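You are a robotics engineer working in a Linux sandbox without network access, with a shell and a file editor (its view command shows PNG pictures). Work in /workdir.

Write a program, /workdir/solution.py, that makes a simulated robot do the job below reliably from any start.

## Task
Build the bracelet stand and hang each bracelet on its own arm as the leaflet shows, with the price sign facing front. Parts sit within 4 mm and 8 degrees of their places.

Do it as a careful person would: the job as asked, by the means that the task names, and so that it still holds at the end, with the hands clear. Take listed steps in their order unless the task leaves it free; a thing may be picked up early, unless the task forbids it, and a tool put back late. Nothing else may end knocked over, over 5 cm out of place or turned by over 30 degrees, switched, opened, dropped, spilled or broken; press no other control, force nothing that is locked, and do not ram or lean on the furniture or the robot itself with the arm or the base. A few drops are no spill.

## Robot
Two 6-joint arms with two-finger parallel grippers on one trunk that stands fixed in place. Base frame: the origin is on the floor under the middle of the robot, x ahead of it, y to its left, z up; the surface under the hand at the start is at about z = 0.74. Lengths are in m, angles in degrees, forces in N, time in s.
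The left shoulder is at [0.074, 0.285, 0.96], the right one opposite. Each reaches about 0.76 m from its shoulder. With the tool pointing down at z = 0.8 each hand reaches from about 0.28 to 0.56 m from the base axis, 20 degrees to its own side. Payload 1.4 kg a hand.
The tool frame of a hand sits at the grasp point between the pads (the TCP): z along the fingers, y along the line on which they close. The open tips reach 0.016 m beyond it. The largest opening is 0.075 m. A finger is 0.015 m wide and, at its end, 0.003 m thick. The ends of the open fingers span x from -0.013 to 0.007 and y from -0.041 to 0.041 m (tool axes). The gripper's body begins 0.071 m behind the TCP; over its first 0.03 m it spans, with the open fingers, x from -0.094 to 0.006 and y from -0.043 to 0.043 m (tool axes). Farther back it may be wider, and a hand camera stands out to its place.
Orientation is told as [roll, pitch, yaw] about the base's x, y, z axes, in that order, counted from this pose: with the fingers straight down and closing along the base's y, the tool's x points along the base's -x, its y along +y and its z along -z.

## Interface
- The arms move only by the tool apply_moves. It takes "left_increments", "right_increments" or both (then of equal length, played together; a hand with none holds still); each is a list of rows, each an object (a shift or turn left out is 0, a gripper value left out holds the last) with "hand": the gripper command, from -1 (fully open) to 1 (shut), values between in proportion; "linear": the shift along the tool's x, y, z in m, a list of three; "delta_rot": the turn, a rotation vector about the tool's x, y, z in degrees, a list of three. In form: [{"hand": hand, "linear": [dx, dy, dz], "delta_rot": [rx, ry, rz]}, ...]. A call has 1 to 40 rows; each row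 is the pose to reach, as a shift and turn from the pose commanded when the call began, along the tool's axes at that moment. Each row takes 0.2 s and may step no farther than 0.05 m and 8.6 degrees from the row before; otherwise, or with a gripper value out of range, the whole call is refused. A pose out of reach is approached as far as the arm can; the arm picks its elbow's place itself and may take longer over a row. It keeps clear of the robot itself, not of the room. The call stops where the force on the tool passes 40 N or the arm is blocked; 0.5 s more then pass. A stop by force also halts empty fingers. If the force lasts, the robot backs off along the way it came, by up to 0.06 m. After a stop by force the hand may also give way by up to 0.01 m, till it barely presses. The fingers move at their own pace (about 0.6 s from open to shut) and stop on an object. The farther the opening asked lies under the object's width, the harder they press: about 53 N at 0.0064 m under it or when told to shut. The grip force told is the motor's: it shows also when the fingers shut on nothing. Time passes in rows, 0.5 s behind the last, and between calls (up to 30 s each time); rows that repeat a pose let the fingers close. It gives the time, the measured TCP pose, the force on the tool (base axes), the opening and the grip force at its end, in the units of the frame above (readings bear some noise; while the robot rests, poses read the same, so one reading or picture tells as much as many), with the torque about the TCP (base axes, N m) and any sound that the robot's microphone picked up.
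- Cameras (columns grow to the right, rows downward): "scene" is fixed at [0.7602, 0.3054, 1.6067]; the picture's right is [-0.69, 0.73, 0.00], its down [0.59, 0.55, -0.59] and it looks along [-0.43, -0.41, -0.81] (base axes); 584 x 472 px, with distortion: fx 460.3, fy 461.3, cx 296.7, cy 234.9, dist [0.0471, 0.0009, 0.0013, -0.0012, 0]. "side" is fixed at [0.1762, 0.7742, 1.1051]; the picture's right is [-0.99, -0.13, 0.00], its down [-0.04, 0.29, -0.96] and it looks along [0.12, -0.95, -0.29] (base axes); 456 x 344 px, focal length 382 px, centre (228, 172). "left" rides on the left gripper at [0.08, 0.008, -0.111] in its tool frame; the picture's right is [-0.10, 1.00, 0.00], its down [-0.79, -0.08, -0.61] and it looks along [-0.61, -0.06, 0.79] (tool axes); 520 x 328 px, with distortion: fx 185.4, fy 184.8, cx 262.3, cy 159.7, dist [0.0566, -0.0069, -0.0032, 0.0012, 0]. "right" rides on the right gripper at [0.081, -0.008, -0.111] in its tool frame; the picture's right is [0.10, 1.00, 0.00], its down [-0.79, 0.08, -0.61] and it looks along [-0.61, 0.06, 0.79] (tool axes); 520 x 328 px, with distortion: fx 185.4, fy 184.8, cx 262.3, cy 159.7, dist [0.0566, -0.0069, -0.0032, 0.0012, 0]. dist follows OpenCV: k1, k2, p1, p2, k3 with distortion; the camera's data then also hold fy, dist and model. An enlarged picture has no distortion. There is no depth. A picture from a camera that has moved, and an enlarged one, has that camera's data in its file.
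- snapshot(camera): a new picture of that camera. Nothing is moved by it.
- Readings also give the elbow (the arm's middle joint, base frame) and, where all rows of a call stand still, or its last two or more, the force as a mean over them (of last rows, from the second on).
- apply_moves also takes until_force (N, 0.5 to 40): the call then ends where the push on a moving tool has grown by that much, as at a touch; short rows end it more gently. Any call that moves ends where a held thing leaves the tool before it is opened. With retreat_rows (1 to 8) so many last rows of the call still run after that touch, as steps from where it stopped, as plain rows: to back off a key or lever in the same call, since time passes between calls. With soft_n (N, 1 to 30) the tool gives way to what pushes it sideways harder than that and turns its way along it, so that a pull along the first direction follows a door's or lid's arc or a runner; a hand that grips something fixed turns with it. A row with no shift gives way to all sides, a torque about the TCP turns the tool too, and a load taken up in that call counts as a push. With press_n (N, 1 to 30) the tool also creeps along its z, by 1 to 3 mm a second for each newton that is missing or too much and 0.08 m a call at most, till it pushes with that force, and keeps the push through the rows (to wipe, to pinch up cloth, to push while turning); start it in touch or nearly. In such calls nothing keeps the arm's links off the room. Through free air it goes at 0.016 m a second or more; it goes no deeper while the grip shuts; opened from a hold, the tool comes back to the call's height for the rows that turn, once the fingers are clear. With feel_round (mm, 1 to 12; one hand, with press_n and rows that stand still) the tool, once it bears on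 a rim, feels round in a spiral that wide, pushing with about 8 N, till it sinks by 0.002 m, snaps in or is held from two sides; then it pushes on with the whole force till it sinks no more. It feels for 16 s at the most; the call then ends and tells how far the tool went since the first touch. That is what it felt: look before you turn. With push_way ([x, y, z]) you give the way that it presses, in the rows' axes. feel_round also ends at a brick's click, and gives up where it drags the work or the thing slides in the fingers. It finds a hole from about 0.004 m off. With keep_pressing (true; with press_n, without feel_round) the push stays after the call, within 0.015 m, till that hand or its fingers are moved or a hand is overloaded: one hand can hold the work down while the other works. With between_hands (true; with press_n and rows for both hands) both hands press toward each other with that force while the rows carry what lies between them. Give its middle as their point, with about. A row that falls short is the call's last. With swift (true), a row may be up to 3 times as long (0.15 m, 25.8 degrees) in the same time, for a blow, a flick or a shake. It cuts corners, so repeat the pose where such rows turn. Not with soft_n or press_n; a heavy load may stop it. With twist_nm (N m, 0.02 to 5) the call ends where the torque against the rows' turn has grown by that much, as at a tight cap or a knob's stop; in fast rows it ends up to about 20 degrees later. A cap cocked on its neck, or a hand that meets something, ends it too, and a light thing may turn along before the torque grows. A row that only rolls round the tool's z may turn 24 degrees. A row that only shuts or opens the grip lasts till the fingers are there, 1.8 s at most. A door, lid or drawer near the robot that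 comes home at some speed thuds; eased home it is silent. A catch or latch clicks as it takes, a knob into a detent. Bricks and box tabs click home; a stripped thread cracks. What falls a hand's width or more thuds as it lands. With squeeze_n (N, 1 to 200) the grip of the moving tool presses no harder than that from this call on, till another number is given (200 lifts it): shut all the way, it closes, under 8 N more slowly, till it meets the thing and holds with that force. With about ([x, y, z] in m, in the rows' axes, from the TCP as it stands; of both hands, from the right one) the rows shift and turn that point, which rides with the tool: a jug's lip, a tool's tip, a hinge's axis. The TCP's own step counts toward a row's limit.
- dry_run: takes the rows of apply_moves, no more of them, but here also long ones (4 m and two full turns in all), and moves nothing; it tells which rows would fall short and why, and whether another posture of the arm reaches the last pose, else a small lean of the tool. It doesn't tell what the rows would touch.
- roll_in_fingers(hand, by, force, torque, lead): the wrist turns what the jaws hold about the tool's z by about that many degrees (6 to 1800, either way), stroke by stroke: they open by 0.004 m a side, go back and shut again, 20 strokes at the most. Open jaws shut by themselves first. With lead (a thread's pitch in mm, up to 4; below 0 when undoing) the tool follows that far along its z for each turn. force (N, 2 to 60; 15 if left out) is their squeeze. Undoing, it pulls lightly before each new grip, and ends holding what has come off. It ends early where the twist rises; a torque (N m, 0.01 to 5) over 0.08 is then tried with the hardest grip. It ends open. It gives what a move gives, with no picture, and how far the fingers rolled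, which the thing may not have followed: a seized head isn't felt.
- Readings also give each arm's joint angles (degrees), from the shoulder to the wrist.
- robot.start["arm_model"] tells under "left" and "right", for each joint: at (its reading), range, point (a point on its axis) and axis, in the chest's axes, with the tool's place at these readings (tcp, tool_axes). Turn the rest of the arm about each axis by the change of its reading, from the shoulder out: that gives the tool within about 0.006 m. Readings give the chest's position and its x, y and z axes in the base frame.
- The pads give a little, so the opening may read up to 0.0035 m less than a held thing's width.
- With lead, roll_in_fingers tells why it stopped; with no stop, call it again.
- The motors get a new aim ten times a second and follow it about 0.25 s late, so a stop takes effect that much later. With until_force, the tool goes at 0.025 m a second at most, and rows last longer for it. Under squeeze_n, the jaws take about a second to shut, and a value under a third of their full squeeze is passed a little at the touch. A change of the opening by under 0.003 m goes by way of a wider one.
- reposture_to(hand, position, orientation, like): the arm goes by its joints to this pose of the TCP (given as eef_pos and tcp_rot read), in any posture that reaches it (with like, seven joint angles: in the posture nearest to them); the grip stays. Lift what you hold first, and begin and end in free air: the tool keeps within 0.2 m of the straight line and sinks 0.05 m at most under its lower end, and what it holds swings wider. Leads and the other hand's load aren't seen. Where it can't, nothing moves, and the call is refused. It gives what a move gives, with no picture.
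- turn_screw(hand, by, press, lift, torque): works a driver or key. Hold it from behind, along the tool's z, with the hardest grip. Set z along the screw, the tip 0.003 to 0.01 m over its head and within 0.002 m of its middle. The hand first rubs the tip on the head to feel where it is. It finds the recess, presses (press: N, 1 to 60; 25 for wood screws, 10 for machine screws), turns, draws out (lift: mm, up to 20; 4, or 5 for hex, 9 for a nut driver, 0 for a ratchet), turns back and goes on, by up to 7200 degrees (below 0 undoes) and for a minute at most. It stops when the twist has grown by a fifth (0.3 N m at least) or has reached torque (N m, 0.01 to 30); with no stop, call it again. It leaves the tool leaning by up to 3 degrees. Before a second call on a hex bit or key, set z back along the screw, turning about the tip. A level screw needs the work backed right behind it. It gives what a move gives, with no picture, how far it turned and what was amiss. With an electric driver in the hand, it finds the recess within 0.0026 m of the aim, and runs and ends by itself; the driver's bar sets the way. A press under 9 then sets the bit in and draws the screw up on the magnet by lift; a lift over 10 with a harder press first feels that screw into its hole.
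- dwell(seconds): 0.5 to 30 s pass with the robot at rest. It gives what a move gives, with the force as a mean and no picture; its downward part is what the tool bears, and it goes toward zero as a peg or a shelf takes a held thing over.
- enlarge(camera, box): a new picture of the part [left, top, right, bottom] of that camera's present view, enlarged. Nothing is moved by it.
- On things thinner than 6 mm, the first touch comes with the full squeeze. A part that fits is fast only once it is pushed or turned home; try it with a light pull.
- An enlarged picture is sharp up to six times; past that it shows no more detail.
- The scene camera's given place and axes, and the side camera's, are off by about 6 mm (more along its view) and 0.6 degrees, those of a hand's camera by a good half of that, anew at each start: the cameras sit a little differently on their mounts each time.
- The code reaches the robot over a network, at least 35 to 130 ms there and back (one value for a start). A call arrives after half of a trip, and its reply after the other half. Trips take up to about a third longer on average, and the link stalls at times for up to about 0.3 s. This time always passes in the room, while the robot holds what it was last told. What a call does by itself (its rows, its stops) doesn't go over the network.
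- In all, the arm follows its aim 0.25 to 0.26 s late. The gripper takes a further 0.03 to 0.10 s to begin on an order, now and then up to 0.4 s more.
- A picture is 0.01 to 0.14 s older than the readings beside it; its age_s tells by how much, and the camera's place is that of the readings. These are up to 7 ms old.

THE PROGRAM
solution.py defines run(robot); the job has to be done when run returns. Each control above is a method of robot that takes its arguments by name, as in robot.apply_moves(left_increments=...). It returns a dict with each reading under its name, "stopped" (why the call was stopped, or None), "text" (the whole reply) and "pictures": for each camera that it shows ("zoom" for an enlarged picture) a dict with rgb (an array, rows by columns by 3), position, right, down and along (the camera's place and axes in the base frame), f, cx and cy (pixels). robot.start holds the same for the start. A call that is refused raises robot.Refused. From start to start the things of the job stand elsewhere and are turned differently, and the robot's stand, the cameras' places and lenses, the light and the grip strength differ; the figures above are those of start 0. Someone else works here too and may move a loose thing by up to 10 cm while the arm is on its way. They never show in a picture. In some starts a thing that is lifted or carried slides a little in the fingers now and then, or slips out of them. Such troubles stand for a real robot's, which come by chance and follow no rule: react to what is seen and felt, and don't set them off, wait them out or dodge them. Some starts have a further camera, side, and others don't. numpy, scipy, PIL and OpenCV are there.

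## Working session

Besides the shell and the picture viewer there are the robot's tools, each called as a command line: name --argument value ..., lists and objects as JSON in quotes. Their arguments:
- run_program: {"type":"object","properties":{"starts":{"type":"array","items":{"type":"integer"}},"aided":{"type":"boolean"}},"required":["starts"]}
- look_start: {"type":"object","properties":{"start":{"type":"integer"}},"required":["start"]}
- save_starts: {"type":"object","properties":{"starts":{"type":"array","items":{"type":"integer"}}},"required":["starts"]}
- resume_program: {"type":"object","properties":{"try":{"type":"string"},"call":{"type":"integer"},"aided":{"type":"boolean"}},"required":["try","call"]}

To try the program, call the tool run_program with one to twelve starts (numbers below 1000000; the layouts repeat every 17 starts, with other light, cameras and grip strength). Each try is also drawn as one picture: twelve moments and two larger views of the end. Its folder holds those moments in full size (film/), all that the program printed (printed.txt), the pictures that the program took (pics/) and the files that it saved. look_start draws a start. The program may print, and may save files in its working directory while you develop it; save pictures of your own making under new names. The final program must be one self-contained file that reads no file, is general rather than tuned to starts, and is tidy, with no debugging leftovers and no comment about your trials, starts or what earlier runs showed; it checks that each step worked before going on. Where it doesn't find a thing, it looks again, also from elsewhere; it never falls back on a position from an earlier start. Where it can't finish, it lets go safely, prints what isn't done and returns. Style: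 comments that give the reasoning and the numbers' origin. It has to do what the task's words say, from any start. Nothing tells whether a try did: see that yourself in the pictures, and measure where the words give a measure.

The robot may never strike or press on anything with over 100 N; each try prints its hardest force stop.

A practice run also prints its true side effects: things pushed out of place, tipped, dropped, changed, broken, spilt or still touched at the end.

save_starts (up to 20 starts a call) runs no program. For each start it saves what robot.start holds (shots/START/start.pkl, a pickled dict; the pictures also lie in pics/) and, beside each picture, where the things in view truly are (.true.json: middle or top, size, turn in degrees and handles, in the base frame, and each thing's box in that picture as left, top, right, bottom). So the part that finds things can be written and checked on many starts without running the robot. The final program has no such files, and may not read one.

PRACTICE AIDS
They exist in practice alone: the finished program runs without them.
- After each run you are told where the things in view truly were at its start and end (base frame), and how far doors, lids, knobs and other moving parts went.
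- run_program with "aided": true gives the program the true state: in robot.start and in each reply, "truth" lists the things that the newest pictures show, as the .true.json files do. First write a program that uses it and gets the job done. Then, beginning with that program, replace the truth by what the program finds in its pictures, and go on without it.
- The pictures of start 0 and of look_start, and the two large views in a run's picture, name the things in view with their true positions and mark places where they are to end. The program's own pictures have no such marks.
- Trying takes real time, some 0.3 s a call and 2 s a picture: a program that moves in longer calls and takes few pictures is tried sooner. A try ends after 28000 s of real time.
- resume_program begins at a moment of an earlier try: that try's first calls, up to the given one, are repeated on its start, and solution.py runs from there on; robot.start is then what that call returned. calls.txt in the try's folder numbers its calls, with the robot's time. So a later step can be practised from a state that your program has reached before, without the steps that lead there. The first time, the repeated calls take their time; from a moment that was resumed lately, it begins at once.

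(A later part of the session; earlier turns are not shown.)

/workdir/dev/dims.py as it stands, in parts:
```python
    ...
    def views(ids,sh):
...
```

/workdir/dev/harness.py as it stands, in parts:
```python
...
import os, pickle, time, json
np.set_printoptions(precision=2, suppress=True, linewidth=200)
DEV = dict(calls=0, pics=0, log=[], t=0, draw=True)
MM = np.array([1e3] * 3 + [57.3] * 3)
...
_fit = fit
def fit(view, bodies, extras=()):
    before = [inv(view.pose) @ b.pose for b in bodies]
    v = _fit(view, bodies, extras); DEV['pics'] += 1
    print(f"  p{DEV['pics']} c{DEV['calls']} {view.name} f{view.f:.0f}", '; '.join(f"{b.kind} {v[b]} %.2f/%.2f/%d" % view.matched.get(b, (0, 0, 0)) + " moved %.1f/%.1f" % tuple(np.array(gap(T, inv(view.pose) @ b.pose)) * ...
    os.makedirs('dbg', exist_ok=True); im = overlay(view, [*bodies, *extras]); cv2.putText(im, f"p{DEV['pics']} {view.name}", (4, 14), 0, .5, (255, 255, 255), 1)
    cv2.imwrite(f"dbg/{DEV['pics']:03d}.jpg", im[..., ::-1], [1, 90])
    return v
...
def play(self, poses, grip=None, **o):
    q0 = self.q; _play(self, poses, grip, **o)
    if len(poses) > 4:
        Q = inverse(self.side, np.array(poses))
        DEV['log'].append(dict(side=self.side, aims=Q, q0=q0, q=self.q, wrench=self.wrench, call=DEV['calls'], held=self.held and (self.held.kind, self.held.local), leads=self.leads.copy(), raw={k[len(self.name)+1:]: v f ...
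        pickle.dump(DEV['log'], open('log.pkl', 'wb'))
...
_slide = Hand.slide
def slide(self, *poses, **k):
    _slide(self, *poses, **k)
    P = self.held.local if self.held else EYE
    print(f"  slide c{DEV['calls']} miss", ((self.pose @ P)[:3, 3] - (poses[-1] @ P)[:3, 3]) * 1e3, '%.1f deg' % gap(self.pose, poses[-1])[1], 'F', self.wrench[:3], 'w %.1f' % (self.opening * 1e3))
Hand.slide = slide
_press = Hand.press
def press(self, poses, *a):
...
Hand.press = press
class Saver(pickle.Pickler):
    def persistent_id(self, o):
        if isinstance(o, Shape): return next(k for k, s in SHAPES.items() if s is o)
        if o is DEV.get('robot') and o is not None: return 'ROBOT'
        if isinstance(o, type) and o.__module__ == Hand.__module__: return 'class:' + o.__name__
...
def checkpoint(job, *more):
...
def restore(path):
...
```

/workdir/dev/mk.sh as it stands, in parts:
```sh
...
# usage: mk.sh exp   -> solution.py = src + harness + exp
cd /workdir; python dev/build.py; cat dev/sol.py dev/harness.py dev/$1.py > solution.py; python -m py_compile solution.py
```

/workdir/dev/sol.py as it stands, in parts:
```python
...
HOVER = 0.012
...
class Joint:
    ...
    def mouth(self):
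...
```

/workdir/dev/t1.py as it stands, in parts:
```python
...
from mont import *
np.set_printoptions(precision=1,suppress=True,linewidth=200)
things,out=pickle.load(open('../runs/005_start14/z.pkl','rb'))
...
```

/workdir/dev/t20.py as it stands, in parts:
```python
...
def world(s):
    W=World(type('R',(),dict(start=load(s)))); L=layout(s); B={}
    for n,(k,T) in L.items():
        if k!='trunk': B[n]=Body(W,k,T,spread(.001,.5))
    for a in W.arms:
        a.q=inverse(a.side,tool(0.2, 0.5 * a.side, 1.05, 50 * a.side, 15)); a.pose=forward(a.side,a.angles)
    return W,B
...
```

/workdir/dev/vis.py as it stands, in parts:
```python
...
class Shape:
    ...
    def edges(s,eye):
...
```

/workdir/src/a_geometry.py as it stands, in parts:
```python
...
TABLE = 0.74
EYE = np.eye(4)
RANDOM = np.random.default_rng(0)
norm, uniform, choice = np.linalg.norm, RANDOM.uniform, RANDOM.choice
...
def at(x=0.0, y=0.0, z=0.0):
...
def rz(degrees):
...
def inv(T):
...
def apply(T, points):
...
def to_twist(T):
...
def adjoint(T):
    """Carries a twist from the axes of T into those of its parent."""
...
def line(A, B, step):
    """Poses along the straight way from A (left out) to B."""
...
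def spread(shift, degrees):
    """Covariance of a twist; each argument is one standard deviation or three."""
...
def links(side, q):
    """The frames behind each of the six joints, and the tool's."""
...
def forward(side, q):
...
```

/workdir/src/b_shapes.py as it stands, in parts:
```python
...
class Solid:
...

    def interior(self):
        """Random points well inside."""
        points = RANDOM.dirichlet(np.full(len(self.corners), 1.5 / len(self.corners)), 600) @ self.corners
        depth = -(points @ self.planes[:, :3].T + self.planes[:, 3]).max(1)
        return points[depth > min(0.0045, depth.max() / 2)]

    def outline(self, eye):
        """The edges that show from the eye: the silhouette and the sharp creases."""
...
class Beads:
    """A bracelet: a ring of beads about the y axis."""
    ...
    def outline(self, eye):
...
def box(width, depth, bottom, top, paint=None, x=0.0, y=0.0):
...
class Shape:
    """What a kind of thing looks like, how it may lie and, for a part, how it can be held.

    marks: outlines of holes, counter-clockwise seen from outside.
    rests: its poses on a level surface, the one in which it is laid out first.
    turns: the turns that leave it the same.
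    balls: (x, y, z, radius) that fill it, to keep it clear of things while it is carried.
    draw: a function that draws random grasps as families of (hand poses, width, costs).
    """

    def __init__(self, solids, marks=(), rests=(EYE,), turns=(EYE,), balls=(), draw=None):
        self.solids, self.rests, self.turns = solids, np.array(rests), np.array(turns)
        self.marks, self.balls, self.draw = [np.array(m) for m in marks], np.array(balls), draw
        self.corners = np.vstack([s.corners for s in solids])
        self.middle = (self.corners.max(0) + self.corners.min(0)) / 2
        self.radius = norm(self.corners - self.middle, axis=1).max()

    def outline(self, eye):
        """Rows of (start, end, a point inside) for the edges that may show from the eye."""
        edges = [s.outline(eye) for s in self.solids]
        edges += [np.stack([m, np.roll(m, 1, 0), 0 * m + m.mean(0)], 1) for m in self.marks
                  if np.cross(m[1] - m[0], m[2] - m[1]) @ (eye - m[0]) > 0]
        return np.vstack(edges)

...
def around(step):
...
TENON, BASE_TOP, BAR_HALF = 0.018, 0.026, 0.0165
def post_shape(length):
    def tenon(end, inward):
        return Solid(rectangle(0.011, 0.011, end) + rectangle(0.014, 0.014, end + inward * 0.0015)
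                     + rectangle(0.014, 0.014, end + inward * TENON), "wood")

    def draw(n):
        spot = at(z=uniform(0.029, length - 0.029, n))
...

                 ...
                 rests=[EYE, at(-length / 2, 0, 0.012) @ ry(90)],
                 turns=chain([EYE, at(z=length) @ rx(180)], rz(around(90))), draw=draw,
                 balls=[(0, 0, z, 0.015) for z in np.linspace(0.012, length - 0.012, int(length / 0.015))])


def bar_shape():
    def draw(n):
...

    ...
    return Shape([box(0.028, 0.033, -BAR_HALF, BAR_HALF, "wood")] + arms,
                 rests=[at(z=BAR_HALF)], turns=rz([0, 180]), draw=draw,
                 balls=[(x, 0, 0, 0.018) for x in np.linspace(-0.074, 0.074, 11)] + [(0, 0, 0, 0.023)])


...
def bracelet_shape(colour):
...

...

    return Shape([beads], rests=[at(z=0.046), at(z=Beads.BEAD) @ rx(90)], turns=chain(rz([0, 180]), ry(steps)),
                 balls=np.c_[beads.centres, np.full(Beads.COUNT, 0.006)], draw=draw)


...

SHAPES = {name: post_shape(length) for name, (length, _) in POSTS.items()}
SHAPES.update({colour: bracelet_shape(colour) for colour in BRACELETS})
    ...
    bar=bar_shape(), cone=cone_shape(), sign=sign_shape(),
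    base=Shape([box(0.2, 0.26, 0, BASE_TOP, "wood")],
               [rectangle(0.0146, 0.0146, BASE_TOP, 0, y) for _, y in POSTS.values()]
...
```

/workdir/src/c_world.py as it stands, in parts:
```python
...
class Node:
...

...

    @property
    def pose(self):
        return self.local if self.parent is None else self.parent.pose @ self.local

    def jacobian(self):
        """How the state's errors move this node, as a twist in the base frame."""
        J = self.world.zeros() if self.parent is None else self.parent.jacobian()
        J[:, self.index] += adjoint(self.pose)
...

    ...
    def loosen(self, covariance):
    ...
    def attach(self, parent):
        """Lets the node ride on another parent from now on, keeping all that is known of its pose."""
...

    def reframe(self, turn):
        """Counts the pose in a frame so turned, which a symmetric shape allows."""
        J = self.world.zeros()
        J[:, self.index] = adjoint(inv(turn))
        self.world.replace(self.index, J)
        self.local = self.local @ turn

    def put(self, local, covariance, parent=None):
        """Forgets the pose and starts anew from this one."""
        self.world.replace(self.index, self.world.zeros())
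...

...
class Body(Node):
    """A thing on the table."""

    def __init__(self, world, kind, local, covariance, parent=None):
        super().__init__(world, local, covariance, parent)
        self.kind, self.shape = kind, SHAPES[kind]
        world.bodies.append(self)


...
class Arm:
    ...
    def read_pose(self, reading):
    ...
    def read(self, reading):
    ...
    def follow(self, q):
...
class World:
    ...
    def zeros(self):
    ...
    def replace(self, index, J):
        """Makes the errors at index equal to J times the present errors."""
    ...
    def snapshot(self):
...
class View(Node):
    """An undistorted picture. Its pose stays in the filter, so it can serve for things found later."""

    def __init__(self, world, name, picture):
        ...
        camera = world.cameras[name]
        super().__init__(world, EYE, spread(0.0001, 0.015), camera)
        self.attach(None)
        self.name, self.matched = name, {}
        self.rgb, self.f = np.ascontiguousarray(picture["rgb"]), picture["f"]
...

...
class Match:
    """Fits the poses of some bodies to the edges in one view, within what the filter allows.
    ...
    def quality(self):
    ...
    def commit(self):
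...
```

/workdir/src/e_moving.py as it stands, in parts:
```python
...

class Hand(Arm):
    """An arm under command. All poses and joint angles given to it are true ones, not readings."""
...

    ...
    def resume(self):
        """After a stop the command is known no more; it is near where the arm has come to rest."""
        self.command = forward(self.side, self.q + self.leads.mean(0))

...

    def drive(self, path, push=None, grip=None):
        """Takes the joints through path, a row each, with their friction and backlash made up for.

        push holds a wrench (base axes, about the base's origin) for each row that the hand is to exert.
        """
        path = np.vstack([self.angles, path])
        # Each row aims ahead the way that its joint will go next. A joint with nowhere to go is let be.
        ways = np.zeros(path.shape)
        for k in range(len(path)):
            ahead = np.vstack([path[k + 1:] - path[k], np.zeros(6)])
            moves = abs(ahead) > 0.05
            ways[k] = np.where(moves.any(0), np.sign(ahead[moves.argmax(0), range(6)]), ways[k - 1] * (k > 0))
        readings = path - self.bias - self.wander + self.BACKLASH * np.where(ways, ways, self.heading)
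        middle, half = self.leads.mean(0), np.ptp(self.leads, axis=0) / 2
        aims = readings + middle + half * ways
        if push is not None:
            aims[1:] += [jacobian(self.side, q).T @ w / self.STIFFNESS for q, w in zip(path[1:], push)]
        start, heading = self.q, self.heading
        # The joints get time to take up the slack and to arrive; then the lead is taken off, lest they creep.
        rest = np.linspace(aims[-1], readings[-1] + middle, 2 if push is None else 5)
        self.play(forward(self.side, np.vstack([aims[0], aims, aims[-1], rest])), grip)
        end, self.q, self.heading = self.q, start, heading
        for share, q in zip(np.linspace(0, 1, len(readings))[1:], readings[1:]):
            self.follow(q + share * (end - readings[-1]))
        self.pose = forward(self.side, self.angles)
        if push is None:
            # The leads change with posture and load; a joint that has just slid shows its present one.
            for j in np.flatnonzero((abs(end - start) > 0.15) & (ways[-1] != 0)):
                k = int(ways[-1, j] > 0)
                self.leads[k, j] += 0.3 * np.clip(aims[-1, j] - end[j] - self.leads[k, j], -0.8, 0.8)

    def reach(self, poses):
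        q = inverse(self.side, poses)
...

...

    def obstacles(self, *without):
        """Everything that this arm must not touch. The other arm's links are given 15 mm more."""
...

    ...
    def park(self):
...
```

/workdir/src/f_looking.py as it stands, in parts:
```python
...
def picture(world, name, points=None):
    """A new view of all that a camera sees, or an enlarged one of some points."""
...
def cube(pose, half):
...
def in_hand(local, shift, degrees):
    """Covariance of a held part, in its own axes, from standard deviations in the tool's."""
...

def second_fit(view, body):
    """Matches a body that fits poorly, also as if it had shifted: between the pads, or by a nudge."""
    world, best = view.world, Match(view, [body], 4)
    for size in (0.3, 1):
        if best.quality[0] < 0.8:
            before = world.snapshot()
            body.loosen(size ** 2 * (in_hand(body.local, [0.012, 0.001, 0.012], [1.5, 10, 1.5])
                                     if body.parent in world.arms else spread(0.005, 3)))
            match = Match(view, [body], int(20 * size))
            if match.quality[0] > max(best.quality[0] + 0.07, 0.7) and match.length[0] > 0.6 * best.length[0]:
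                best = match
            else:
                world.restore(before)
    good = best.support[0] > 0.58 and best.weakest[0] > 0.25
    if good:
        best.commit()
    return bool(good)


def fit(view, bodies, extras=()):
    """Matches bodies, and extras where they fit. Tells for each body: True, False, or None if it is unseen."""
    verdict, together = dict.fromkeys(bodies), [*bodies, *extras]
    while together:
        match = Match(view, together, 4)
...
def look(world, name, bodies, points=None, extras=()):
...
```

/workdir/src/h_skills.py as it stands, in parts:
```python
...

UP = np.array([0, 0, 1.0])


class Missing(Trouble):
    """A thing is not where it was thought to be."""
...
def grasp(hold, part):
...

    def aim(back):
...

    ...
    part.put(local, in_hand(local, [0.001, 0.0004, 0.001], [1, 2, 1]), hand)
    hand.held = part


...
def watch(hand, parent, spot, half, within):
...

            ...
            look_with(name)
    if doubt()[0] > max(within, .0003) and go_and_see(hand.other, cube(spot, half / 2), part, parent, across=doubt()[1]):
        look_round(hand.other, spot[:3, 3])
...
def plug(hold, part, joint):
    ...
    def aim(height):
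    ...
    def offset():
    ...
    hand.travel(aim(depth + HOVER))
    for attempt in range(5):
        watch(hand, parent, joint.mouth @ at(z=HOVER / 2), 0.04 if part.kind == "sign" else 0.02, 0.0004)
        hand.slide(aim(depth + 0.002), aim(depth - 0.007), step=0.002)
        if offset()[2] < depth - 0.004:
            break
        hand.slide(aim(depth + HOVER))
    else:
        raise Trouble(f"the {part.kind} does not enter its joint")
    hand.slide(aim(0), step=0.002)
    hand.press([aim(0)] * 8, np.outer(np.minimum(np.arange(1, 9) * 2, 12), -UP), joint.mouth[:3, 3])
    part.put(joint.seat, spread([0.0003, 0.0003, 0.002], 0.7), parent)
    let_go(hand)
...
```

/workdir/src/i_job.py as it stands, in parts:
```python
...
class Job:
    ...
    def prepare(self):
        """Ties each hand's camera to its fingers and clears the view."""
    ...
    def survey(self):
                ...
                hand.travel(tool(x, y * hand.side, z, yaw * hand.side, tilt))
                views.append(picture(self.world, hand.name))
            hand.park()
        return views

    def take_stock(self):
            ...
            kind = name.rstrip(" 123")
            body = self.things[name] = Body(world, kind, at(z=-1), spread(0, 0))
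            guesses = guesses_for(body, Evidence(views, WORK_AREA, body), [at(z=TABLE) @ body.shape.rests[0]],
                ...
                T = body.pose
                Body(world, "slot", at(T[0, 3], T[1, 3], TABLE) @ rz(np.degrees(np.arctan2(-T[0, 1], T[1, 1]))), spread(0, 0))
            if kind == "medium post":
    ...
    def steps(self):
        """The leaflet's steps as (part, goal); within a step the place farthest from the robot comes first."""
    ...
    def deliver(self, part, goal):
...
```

```bash
cd /workdir; python - <<'E'
p='src/e_moving.py'; s=open(p).read()
a=s.index('class Hand(Arm)'); b=s.index('    @property\n    def other')
s=s[:a]+'''class Friction:
    """The band of leads (aim minus reading, degrees) in which an arm's joints stand still.

    Its middle and half width follow the gravity moment on each joint; the factors were fitted to some
    hundred small moves. A Kalman filter learns this arm's departures from them and the load's weight.
    """
    MASSES = {1: (0.9, [0, 0, 0.2]), 2: (0.8, [0.18, 0, 0.05]), 6: (1.0, [-0.044, 0, -0.11])}
    SAG = np.array([0, 0.33, 0.41, 0.2, 0, 0])
    HALF, PER_MOMENT = np.array([0.57, 0.26, 0.55, 0.8, 0.76, 0.8]), np.array([0, 1.72, 1.12, 3, 3, 0])
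    # N m for each degree of lead.
    STIFFNESS = np.array([1.4, 1.4, 1.4, 0.17, 0.17, 0.17])

    def __init__(self, arm):
        self.arm, self.trim, self.P = arm, np.zeros(13), np.diag([0.08] * 6 + [0.12] * 6 + [0.0]) ** 2

    def load(self, weight):
        self.trim[12], self.P[12], self.P[:, 12] = weight, 0, 0
        self.P[12, 12] = (0.3 * weight) ** 2

    def lead(self, q, way):
        """The lead under which the joints move this way (0 for rest), and how it depends on the trim."""
        frames, J, held = links(self.arm.side, q), jacobian(self.arm.side, q), self.arm.held

        def moments(T, point):
            return J.T @ np.r_[UP, np.cross(apply(T, [point])[0], UP)]

        gravity = sum(mass * moments(frames[k], point) * (np.arange(6) <= k) for k, (mass, point) in self.MASSES.items())
        load = moments(frames[6] @ held.local, held.shape.middle) if held else np.zeros(6)
        H = np.c_[np.eye(6), np.diag(way), load / self.STIFFNESS]
        return self.SAG * gravity + way * (self.HALF + self.PER_MOMENT * abs(gravity)) + H @ self.trim, H

    def learn(self, q, way, lead, travel):
        """Takes in the leads that a free move ended with."""
        self.P[:12, :12] += np.eye(12) * (0.015 ** 2 + min(0.002 * norm(travel), 0.06) ** 2)
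        expected, H = self.lead(q, way)
        # Each command is carried out with some 0.5 mm and 0.13 degrees of noise.
        spill = np.linalg.pinv(adjoint(inv(forward(self.arm.side, q))) @ jacobian(self.arm.side, q), 0.005) * 57.3
        used = way != 0
        H, miss = H[used], (lead - expected)[used]
        S = H @ self.P @ H.T + (spill @ spread(0.0005, 0.13) @ spill.T + 0.07 ** 2 * np.eye(6))[used][:, used]
        if used.any() and miss @ np.linalg.solve(S, miss) < 30:
            gain = np.linalg.solve(S, H @ self.P).T
            self.trim, self.P = self.trim + gain @ miss, self.P - gain @ H @ self.P


class Hand(Arm):
    """An arm under command. All poses and joint angles given to it are true ones, not readings."""
    # How far the hand moves for each degree of a joint, roughly.
    LEVER = np.radians([0.5, 0.5, 0.45, 0.27, 0.2, 0.12])

    def __init__(self, world, name, reading):
        super().__init__(world, name, reading)
        self.command, self.friction = self.read_pose(reading), Friction(self)

'''+s[b:]
s=s.replace("forward(self.side, self.q + self.leads.mean(0))","forward(self.side, self.q + self.friction.lead(self.q, np.zeros(6))[0])")
a=s.index('    def drive('); b=s.index('    def reach(')
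s=s[:a]+'''    def drive(self, path, push=None, grip=None):
        """Takes the joints through path, a row each, with their friction and backlash made up for.

        A move into touch has push: for each row the wrench (base axes, about the origin) to be exerted.
        """
        path = np.vstack([self.angles, path])
        # Each row aims ahead the way that its joint will go next. A joint with nowhere to go is let be.
        ways = np.zeros(path.shape)
        for k in range(len(path)):
            ahead = np.vstack([path[k + 1:] - path[k], np.zeros(6)])
            moves = abs(ahead) > 0.04
            ways[k] = np.where(moves.any(0), np.sign(ahead[moves.argmax(0), range(6)]), ways[k - 1] * (k > 0))
        readings = path - self.bias - self.wander + self.BACKLASH * np.where(ways, ways, self.heading)
        aims = readings + [self.friction.lead(q, way)[0] for q, way in zip(readings, ways)]
        if push is not None:
            aims[1:] += [jacobian(self.side, q).T @ w / Friction.STIFFNESS for q, w in zip(path[1:], push)]
        start, heading = self.q, self.heading
        # The joints get time to take up the slack and to arrive; then the lead is taken off, lest they creep.
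        rest = readings[-1] + self.friction.lead(readings[-1], np.zeros(6))[0]
        easing = np.linspace(aims[-1], rest, 2 if push is None else 2 + int(norm(push[-1][:3]) / 4))
        self.play(forward(self.side, np.vstack([aims[0], aims, aims[-1], easing])), grip)
        end, self.q, self.heading = self.q, start, heading
        for share, q in zip(np.linspace(0, 1, len(readings))[1:], readings[1:]):
            self.follow(q + share * (end - readings[-1]))
        self.pose = forward(self.side, self.angles)
        if push is None:
            self.friction.learn(end, ways[-1] * (ways[-1] * (readings[-1] - start) > 0.25), aims[-1] - end, end - start)

'''+s[b:]
a=s.index('    def slide('); b=s.index('    def obstacles(')
s=s[:a]+'''    def slide(self, *poses, step=0.004, force=None, point=None):
        """Moves straight from pose to pose; if a force is given, a point of the load exerts it by the end."""
        path = self.reach(np.vstack([line(a, b, step) for a, b in zip((self.pose,) + poses, poses)]))
        if force is None:
            return self.drive(path)
        # A force builds up by 2 N a row.
        shares = np.linspace(0, 1, 2 + int(norm(force) / 2))[1:]
        self.drive(np.vstack([path] + [path[-1]] * len(shares)),
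                   np.outer(np.r_[np.zeros(len(path)), shares], np.r_[force, np.cross(point, force)]))

'''+s[b:]
open(p,'w').write(s)
p='src/a_geometry.py'; s=open(p).read()
s=s.replace("EYE = np.eye(4)\n","EYE, UP = np.eye(4), np.array([0, 0, 1.0])\n")
open(p,'w').write(s)

p='src/b_shapes.py'; s=open(p).read()
s=s.replace('''    draw: a function that draws random grasps as families of (hand poses, width, costs).
    """

    def __init__(self, solids, marks=(), rests=(EYE,), turns=(EYE,), balls=(), draw=None):
        self.solids, self.rests, self.turns = solids, np.array(rests), np.array(turns)''','''    draw: a function that draws random grasps as families of (hand poses, width, costs).
    weight: in N, as the arm's sag tells it.
    """

    def __init__(self, solids, marks=(), rests=(EYE,), turns=(EYE,), balls=(), draw=None, weight=0.1):
        self.solids, self.rests, self.turns, self.weight = solids, np.array(rests), np.array(turns), weight''')
s=s.replace("rz(around(90))), draw=draw,","rz(around(90))), draw=draw, weight=5.6 * (length - 0.023),")
s=s.replace("turns=rz([0, 180]), draw=draw,","turns=rz([0, 180]), draw=draw, weight=0.7,")
s=s.replace("np.full(Beads.COUNT, 0.006)], draw=draw)","np.full(Beads.COUNT, 0.006)], draw=draw, weight=0.35)")
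s=s.replace('''        edges = [s.outline(eye) for s in self.solids]
''','''        edges = [s.outline(eye) for s in self.solids]
''')
s=s.replace('''SHAPES = {name: post_shape''','''# Where the base meets the table its edges are lost in shadow, so they are not matched.
SLAB = box(0.2, 0.26, 0, BASE_TOP, "wood")
SLAB.keep_edges(SLAB.edges[:, :2, 2].max(1) > 0)

SHAPES = {name: post_shape''')
s=s.replace('base=Shape([box(0.2, 0.26, 0, BASE_TOP, "wood")],','base=Shape([SLAB],')
s=s.replace('''    def interior(self):
        """Random points''','''    def keep_edges(self, keep):
        self.edges, self.normals, self.crease = self.edges[keep], self.normals[keep], self.crease[keep]

    def interior(self):
        """Random points''')
open(p,'w').write(s)

p='src/c_world.py'; s=open(p).read()
s=s.replace('''spread(0.0001, 0.015), camera)
        self.attach(None)
''','''spread(0.0001, 0.015), camera)
''')
s=s.replace('''"""An undistorted picture. Its pose stays in the filter, so it can serve for things found later."""''','''"""An undistorted picture. Taken off its camera, it stays in the filter and serves for things found later."""''')
s=s.replace('''    """A thing on the table."""

    def __init__(self, world, kind, local, covariance, parent=None):
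        super().__init__(world, local, covariance, parent)
        self.kind, self.shape = kind, SHAPES[kind]
        world.bodies.append(self)
''','''    """A thing of the scene. give is the covariance of the shift that a nudge or a slip might cause."""

    def __init__(self, world, kind, local=at(z=-1)):
        super().__init__(world, local, spread(0, 0))
        self.kind, self.shape, self.give = kind, SHAPES[kind], spread(0, 0)
        world.bodies.append(self)

    def put(self, local, covariance, parent=None):
        super().put(local, covariance, parent)
        self.give = covariance
''')
s=s.replace('''    def jacobian(self):
        J = self.world.zeros()
        J[:, self.index] = np.tile''','''    def loosen(self, share):
        self.world.P[self.wander_index, self.wander_index] += np.diag(np.radians(self.WANDER) ** 2) * share

    def jacobian(self):
        J = self.world.zeros()
        J[:, self.index] = np.tile''')
open(p,'w').write(s)

p='src/f_looking.py'; s=open(p).read()
a=s.index('def second_fit('); b=s.index('def fit(')
s=s[:a]+'''def second_fit(view, body):
    """Matches a body that fits poorly, also as if it, what bears it or the looking arm had shifted."""
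    world, best = view.world, Match(view, [body], 4)
    for size in (0.3, 1):
        if best.quality[0] < 0.8:
            before, node = world.snapshot(), body
            while isinstance(node, Body):
                node.loosen(node.give * size ** 2)
                node = node.parent
            for arm in {node, view.parent.parent} - {None}:
                arm.loosen(4 * size ** 2)
            match = Match(view, [body], int(20 * size))
            if match.quality[0] > max(best.quality[0] + 0.1, 0.72) and match.length[0] > 0.6 * best.length[0]:
                best = match
            else:
                world.restore(before)
    good = best.support[0] > 0.58 and best.weakest[0] > 0.25
    if good:
        best.commit()
    return bool(good)


'''+s[b:]
open(p,'w').write(s)

p='src/h_skills.py'; s=open(p).read()
s=s.replace('''UP = np.array([0, 0, 1.0])


''','')
s=s.replace('''    hand.held = part
''','''    part.give, hand.held = in_hand(local, [0.012, 0.001, 0.012], [1.5, 10, 1.5]), part
    hand.friction.load(part.shape.weight)
''')
s=s.replace('''        hand.slide(aim(depth + 0.002), aim(depth - 0.007), step=0.002)
        if offset()[2] < depth - 0.004:
            break
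        hand.slide(aim(depth + HOVER))
''','''        hand.slide(aim(depth + 0.005), aim(depth - 0.006), step=0.002, force=0 * UP, point=UP)
        if offset()[2] < depth - 0.0035:
            break
        hand.slide(aim(depth + HOVER))
        look(world, hand.name, [part, parent], cube(joint.mouth @ at(z=HOVER / 2), 0.04))
''').replace("for attempt in range(5):","for attempt in range(10):")
s=s.replace('''    hand.slide(aim(0), step=0.002)
    hand.press([aim(0)] * 8, np.outer(np.minimum(np.arange(1, 9) * 2, 12), -UP), joint.mouth[:3, 3])
''','''    hand.slide(aim(0), step=0.002, force=-10 * UP, point=joint.mouth[:3, 3])
''')
s=s.replace("max(within, .0003)","within")
open(p,'w').write(s)
p='src/c_world.py'; s=open(p).read()
s=s.replace('''    def put(self, local, covariance, parent=None):
        super().put''','''    def reframe(self, turn):
        super().reframe(turn)
        self.give = adjoint(inv(turn)) @ self.give @ adjoint(inv(turn)).T

    def put(self, local, covariance, parent=None):
        super().put''')
open(p,'w').write(s)
p='src/i_job.py'; s=open(p).read()
s=s.replace('''                views.append(picture(self.world, hand.name))
''','''                views.append(picture(self.world, hand.name))
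                views[-1].attach(None)
''')
s=s.replace("Body(world, kind, at(z=-1), spread(0, 0))","Body(world, kind)").replace("T[1, 1]))), spread(0, 0))","T[1, 1]))))")
open(p,'w').write(s)
p='dev/harness.py'; s=open(p).read()
a=s.index('_press = Hand.press'); b=s.index('class Saver')
s=s[:a]+s[b:]
s=s.replace("leads=self.leads.copy(), ","")
s=s.replace("'w %.1f' % (self.opening * 1e3))","'w %.1f' % (self.opening * 1e3), 'kg %.2f' % self.friction.trim[12] if self.held else '')")
s=s.replace("'F', self.wrench[:3], ","'Fz %.0f' % self.wrench[2], ")
s=s.replace("np.set_printoptions(precision=2,","np.set_printoptions(precision=1,")
open(p,'w').write(s)
E
sed -i 's/Body(W,k,T,spread(.001,.5))/Body(W,k,T)/' dev/t20.py; cat dev/t14.py | head -14
cat >> dev/harness.py <<'E'
import sys
class Tee:
    """keeps the long log in a file, so that the tool's reply stays short"""
    def __init__(self): self.f = open('log.txt', 'w', buffering=1)
    def write(self, s): self.f.write(s)
    def flush(self): pass
def say(*a): print(*a); print(*a, file=sys.__stdout__)
E
cat > dev/exp3.py <<'E'
def run(robot):
    DEV['robot']=robot; sys.stdout=Tee()
    job=Job(robot); job.prepare(); job.take_stock(); steps=job.steps()
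    say({n:round(float(b.support),2) for n,b in job.things.items() if b.support<.8})
    for k,(part,goal) in enumerate(steps):
        checkpoint(job,steps,k); c=DEV['calls']
        try: job.deliver(part,goal)
        except Trouble as e:
            say('TROUBLE',e); break
        say('DONE',part.kind,DEV['calls']-c,to_twist(inv(goal.seat)@part.local)*MM)
    for h in job.hands:
        if not h.held: h.park()
E
bash dev/mk.sh exp3
```

```text
from dbg import *
from feas import layout
import time,sys
def start(s,skip=(1,)):
    W=World(type('R',(),dict(start=load(s)))); i=0; V=[]
    for h,k,r,p in survey(s):
        for a in W.arms: a.read(r)
        if k in('open','shut'):
            v=View(W,h,p); arm=W.cameras[h].parent; m0=W.cameras[h].local; m=Match(v,[Fingertip(arm,1),Fingertip(arm,-1)],6,.8); 
            if m.score>.55: m.commit()
            W.remove(v); W.tips=getattr(W,'tips',[])+[(m.score,to_twist(inv(m0)@W.cameras[h].local)*[1e3,1e3,1e3,57,57,57])]
        elif k=='view':
            if i%7 not in skip: V.append(View(W,h,p))
            i+=1
```

run_program --starts '[3,4,9]'

```text
start 3: the program ran to its end; ended at 405 s after 177 calls; force stops 0; side effects: none; picture: runs/021_start3/film.png
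truly, at the start (base frame, m): stand base middle [0.349, -0.124, 0.753], turned -96.0 degrees; short post middle [0.666, -0.324, 0.785], turned -137.0 degrees; linen bracelet bar middle [0.399, 0.131, 0.756], turned -90.0 degrees; medium post middle [0.469, -0.301, 0.818], turned -97.0 degrees; linen bracelet bar middle [0.451, 0.212, 0.756], turned 92.0 degrees; tall post middle [0.451, -0.44, 0.846], turned -97.0 degrees; linen bracelet bar middle [0.517, 0.218, 0.756], turned -88.0 degrees; red stone bracelet middle [0.258, -0.402, 0.786], turned -87.0 degrees; orange stone bracelet middle [0.268, 0.095, 0.786], turned -80.0 degrees; green stone bracelet middle [0.259, 0.149, 0.786], turned -80.0 degrees; black stone bracelet middle [0.253, -0.292, 0.786], turned -87.0 degrees; blue stone bracelet middle [0.255, -0.347, 0.786], turned -87.0 degrees; pink stone bracelet middle [0.278, 0.038, 0.786], turned -80.0 degrees; bracelet price sign middle [0.398, -0.322, 0.779], turned -97.0 degrees; ring cone middle [0.595, -0.289, 0.776], turned -142.0 degrees; bracelet holder middle [0.268, 0.094, 0.754], turned -80.0 degrees
truly, at the end (base frame, m): stand base middle [0.349, -0.124, 0.753], turned -96.0 degrees; short post middle [0.304, -0.119, 0.793], turned -5.0 degrees; linen bracelet bar middle [0.399, 0.131, 0.756], turned -90.0 degrees; medium post middle [0.379, -0.127, 0.82], turned -97.0 degrees; linen bracelet bar middle [0.488, 0.13, 0.756], turned 91.0 degrees; tall post middle [0.453, -0.134, 0.848], turned -96.0 degrees; linen bracelet bar middle [0.453, -0.134, 0.946], turned -96.0 degrees; red stone bracelet middle [0.258, -0.402, 0.786], turned -87.0 degrees; orange stone bracelet middle [0.268, 0.095, 0.786], turned -80.0 degrees; green stone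 bracelet middle [0.259, 0.149, 0.786], turned -80.0 degrees; black stone bracelet middle [0.253, -0.292, 0.786], turned -87.0 degrees; blue stone bracelet middle [0.255, -0.347, 0.786], turned -87.0 degrees; pink stone bracelet middle [0.278, 0.038, 0.786], turned -80.0 degrees; bracelet price sign middle [0.398, -0.322, 0.779], turned -97.0 degrees; ring cone middle [0.595, -0.289, 0.776], turned -142.0 degrees; bracelet holder middle [0.255, -0.349, 0.754], turned -87.0 degrees
{'leaflet': 0.72, 'blue': 0.8}
DONE tall post 24 [-0.   0.2  0.2  0.4  0.  -0.2]
DONE medium post 36 [-0.1  0.  -1.   0.2  0.2 -0.2]
DONE short post 36 [-0.   0.  -1.2  0.  -0.1  0.3]
DONE bar 39 [ 0.1 -0.1 -0.4  0.   0.   0. ]
TROUBLE the bar is not in its place

start 4: the program ran to its end; ended at 744 s after 335 calls; force stops 0; side effects: none; picture: runs/021_start4/film.png
truly, at the start (base frame, m): stand base middle [0.373, -0.04, 0.753], turned -98.0 degrees; short post middle [0.592, -0.12, 0.785], turned 94.0 degrees; linen bracelet bar middle [0.423, 0.193, 0.756], turned -88.0 degrees; medium post middle [0.553, -0.271, 0.818], turned -103.0 degrees; linen bracelet bar middle [0.492, 0.222, 0.756], turned -82.0 degrees; tall post middle [0.521, -0.407, 0.846], turned -103.0 degrees; linen bracelet bar middle [0.591, 0.087, 0.756], turned -88.0 degrees; red stone bracelet middle [0.336, -0.367, 0.786], turned -68.0 degrees; orange stone bracelet middle [0.319, 0.223, 0.786], turned -70.0 degrees; green stone bracelet middle [0.3, 0.275, 0.786], turned -70.0 degrees; black stone bracelet middle [0.294, -0.265, 0.786], turned -68.0 degrees; blue stone bracelet middle [0.315, -0.316, 0.786], turned -68.0 degrees; pink stone bracelet middle [0.338, 0.169, 0.786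], turned -70.0 degrees; bracelet price sign middle [0.48, -0.284, 0.779], turned -103.0 degrees; ring cone middle [0.64, -0.279, 0.776], turned 77.0 degrees; bracelet holder middle [0.319, 0.222, 0.754], turned -70.0 degrees
truly, at the end (base frame, m): stand base middle [0.373, -0.04, 0.753], turned -98.0 degrees; short post middle [0.328, -0.033, 0.793], turned 82.0 degrees; linen bracelet bar middle [0.329, -0.033, 0.836], turned -98.0 degrees; medium post middle [0.403, -0.044, 0.82], turned -98.0 degrees; linen bracelet bar middle [0.403, -0.044, 0.891], turned -99.0 degrees; tall post middle [0.477, -0.055, 0.848], turned -98.0 degrees; linen bracelet bar middle [0.477, -0.055, 0.946], turned -98.0 degrees; red stone bracelet middle [0.336, -0.367, 0.786], turned -68.0 degrees; orange stone bracelet middle [0.319, 0.223, 0.786], turned -70.0 degrees; green stone bracelet middle [0.3, 0.275, 0.786], turned -70.0 degrees; black stone bracelet middle [0.294, -0.265, 0.786], turned -68.0 degrees; blue stone bracelet middle [0.315, -0.316, 0.786], turned -68.0 degrees; pink stone bracelet middle [0.338, 0.169, 0.786], turned -70.0 degrees; bracelet price sign middle [0.298, 0.022, 0.767], turned -99.0 degrees; ring cone middle [0.258, -0.079, 0.79], turned 168.0 degrees; bracelet holder middle [0.315, -0.317, 0.754], turned -68.0 degrees
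{'leaflet': 0.71, 'pink': 0.74, 'green': 0.77}
DONE tall post 74 [ 0.  -0.  -1.8  0.4  1.2  0. ]
DONE medium post 30 [ 0.1 -0.  -0.8  0.3  0.4  0.2]
DONE short post 32 [ 0.1  0.1  0.1 -0.   0.3 -0.2]
DONE bar 35 [-0.  -0.1 -1.5  0.8 -0.2  0.1]
DONE bar 28 [ 0.2  0.1 -0.5  0.1  0.2  0.1]
DONE bar 28 [-0.1  0.3 -1.  -0.2 -0.4 -0.3]
DONE cone 38 [ 0.   0.3  0.2  0.   0.6 -0.1]
DONE sign 28 [ 0.   0.1 -0.8 -0.7  0.1 -0.2]
TROUBLE the pink is not in its place

start 9: the program ran to its end; ended at 225 s after 112 calls; force stops 0; side effects: w stand post tall is still touched; picture: runs/021_start9/film.png
truly, at the start (base frame, m): stand base middle [0.388, -0.011, 0.753], turned -79.0 degrees; short post middle [0.426, -0.277, 0.785], turned 124.0 degrees; linen bracelet bar middle [0.426, 0.267, 0.756], turned -93.0 degrees; medium post middle [0.604, -0.212, 0.818], turned -108.0 degrees; linen bracelet bar middle [0.497, 0.271, 0.756], turned -101.0 degrees; tall post middle [0.561, -0.345, 0.846], turned -108.0 degrees; linen bracelet bar middle [0.591, 0.128, 0.756], turned 79.0 degrees; red stone bracelet middle [0.307, -0.32, 0.786], turned -69.0 degrees; orange stone bracelet middle [0.331, 0.227, 0.786], turned -96.0 degrees; green stone bracelet middle [0.337, 0.282, 0.786], turned -96.0 degrees; black stone bracelet middle [0.267, -0.217, 0.786], turned -69.0 degrees; blue stone bracelet middle [0.287, -0.269, 0.786], turned -69.0 degrees; pink stone bracelet middle [0.325, 0.17, 0.786], turned -96.0 degrees; bracelet price sign middle [0.53, -0.219, 0.779], turned -108.0 degrees; ring cone middle [0.394, -0.374, 0.776], turned -26.0 degrees; bracelet holder middle [0.331, 0.226, 0.754], turned -96.0 degrees
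truly, at the end (base frame, m): stand base middle [0.388, -0.011, 0.753], turned -79.0 degrees; short post middle [0.426, -0.277, 0.785], turned 124.0 degrees; linen bracelet bar middle [0.426, 0.267, 0.756], turned -93.0 degrees; medium post middle [0.604, -0.212, 0.818], turned -108.0 degrees; linen bracelet bar middle [0.497, 0.271, 0.756], turned -101.0 degrees; tall post middle [0.491, 0.009, 0.879], turned -169.0 degrees; linen bracelet bar middle [0.591, 0.128, 0.756], turned 79.0 degrees; red stone bracelet middle [0.307, -0.32, 0.786], turned -69.0 degrees; orange stone bracelet middle [0.331, 0.227, 0.786], turned -96.0 degrees; green stone bracelet middle [0.337, 0.282, 0.786], turned -96.0 degrees; black stone bracelet middle [0.267, -0.217, 0.786], turned -69.0 degrees; blue stone bracelet middle [0.287, -0.269, 0.786], turned -69.0 degrees; pink stone bracelet middle [0.325, 0.17, 0.786], turned -96.0 degrees; bracelet price sign middle [0.53, -0.219, 0.779], turned -108.0 degrees; ring cone middle [0.394, -0.374, 0.776], turned -26.0 degrees; bracelet holder middle [0.331, 0.226, 0.754], turned -96.0 degrees
{'medium post': 0.79, 'leaflet': 0.65, 'carton': 0.64, 'blue': 0.79}
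TROUBLE the tall post does not enter its joint
```

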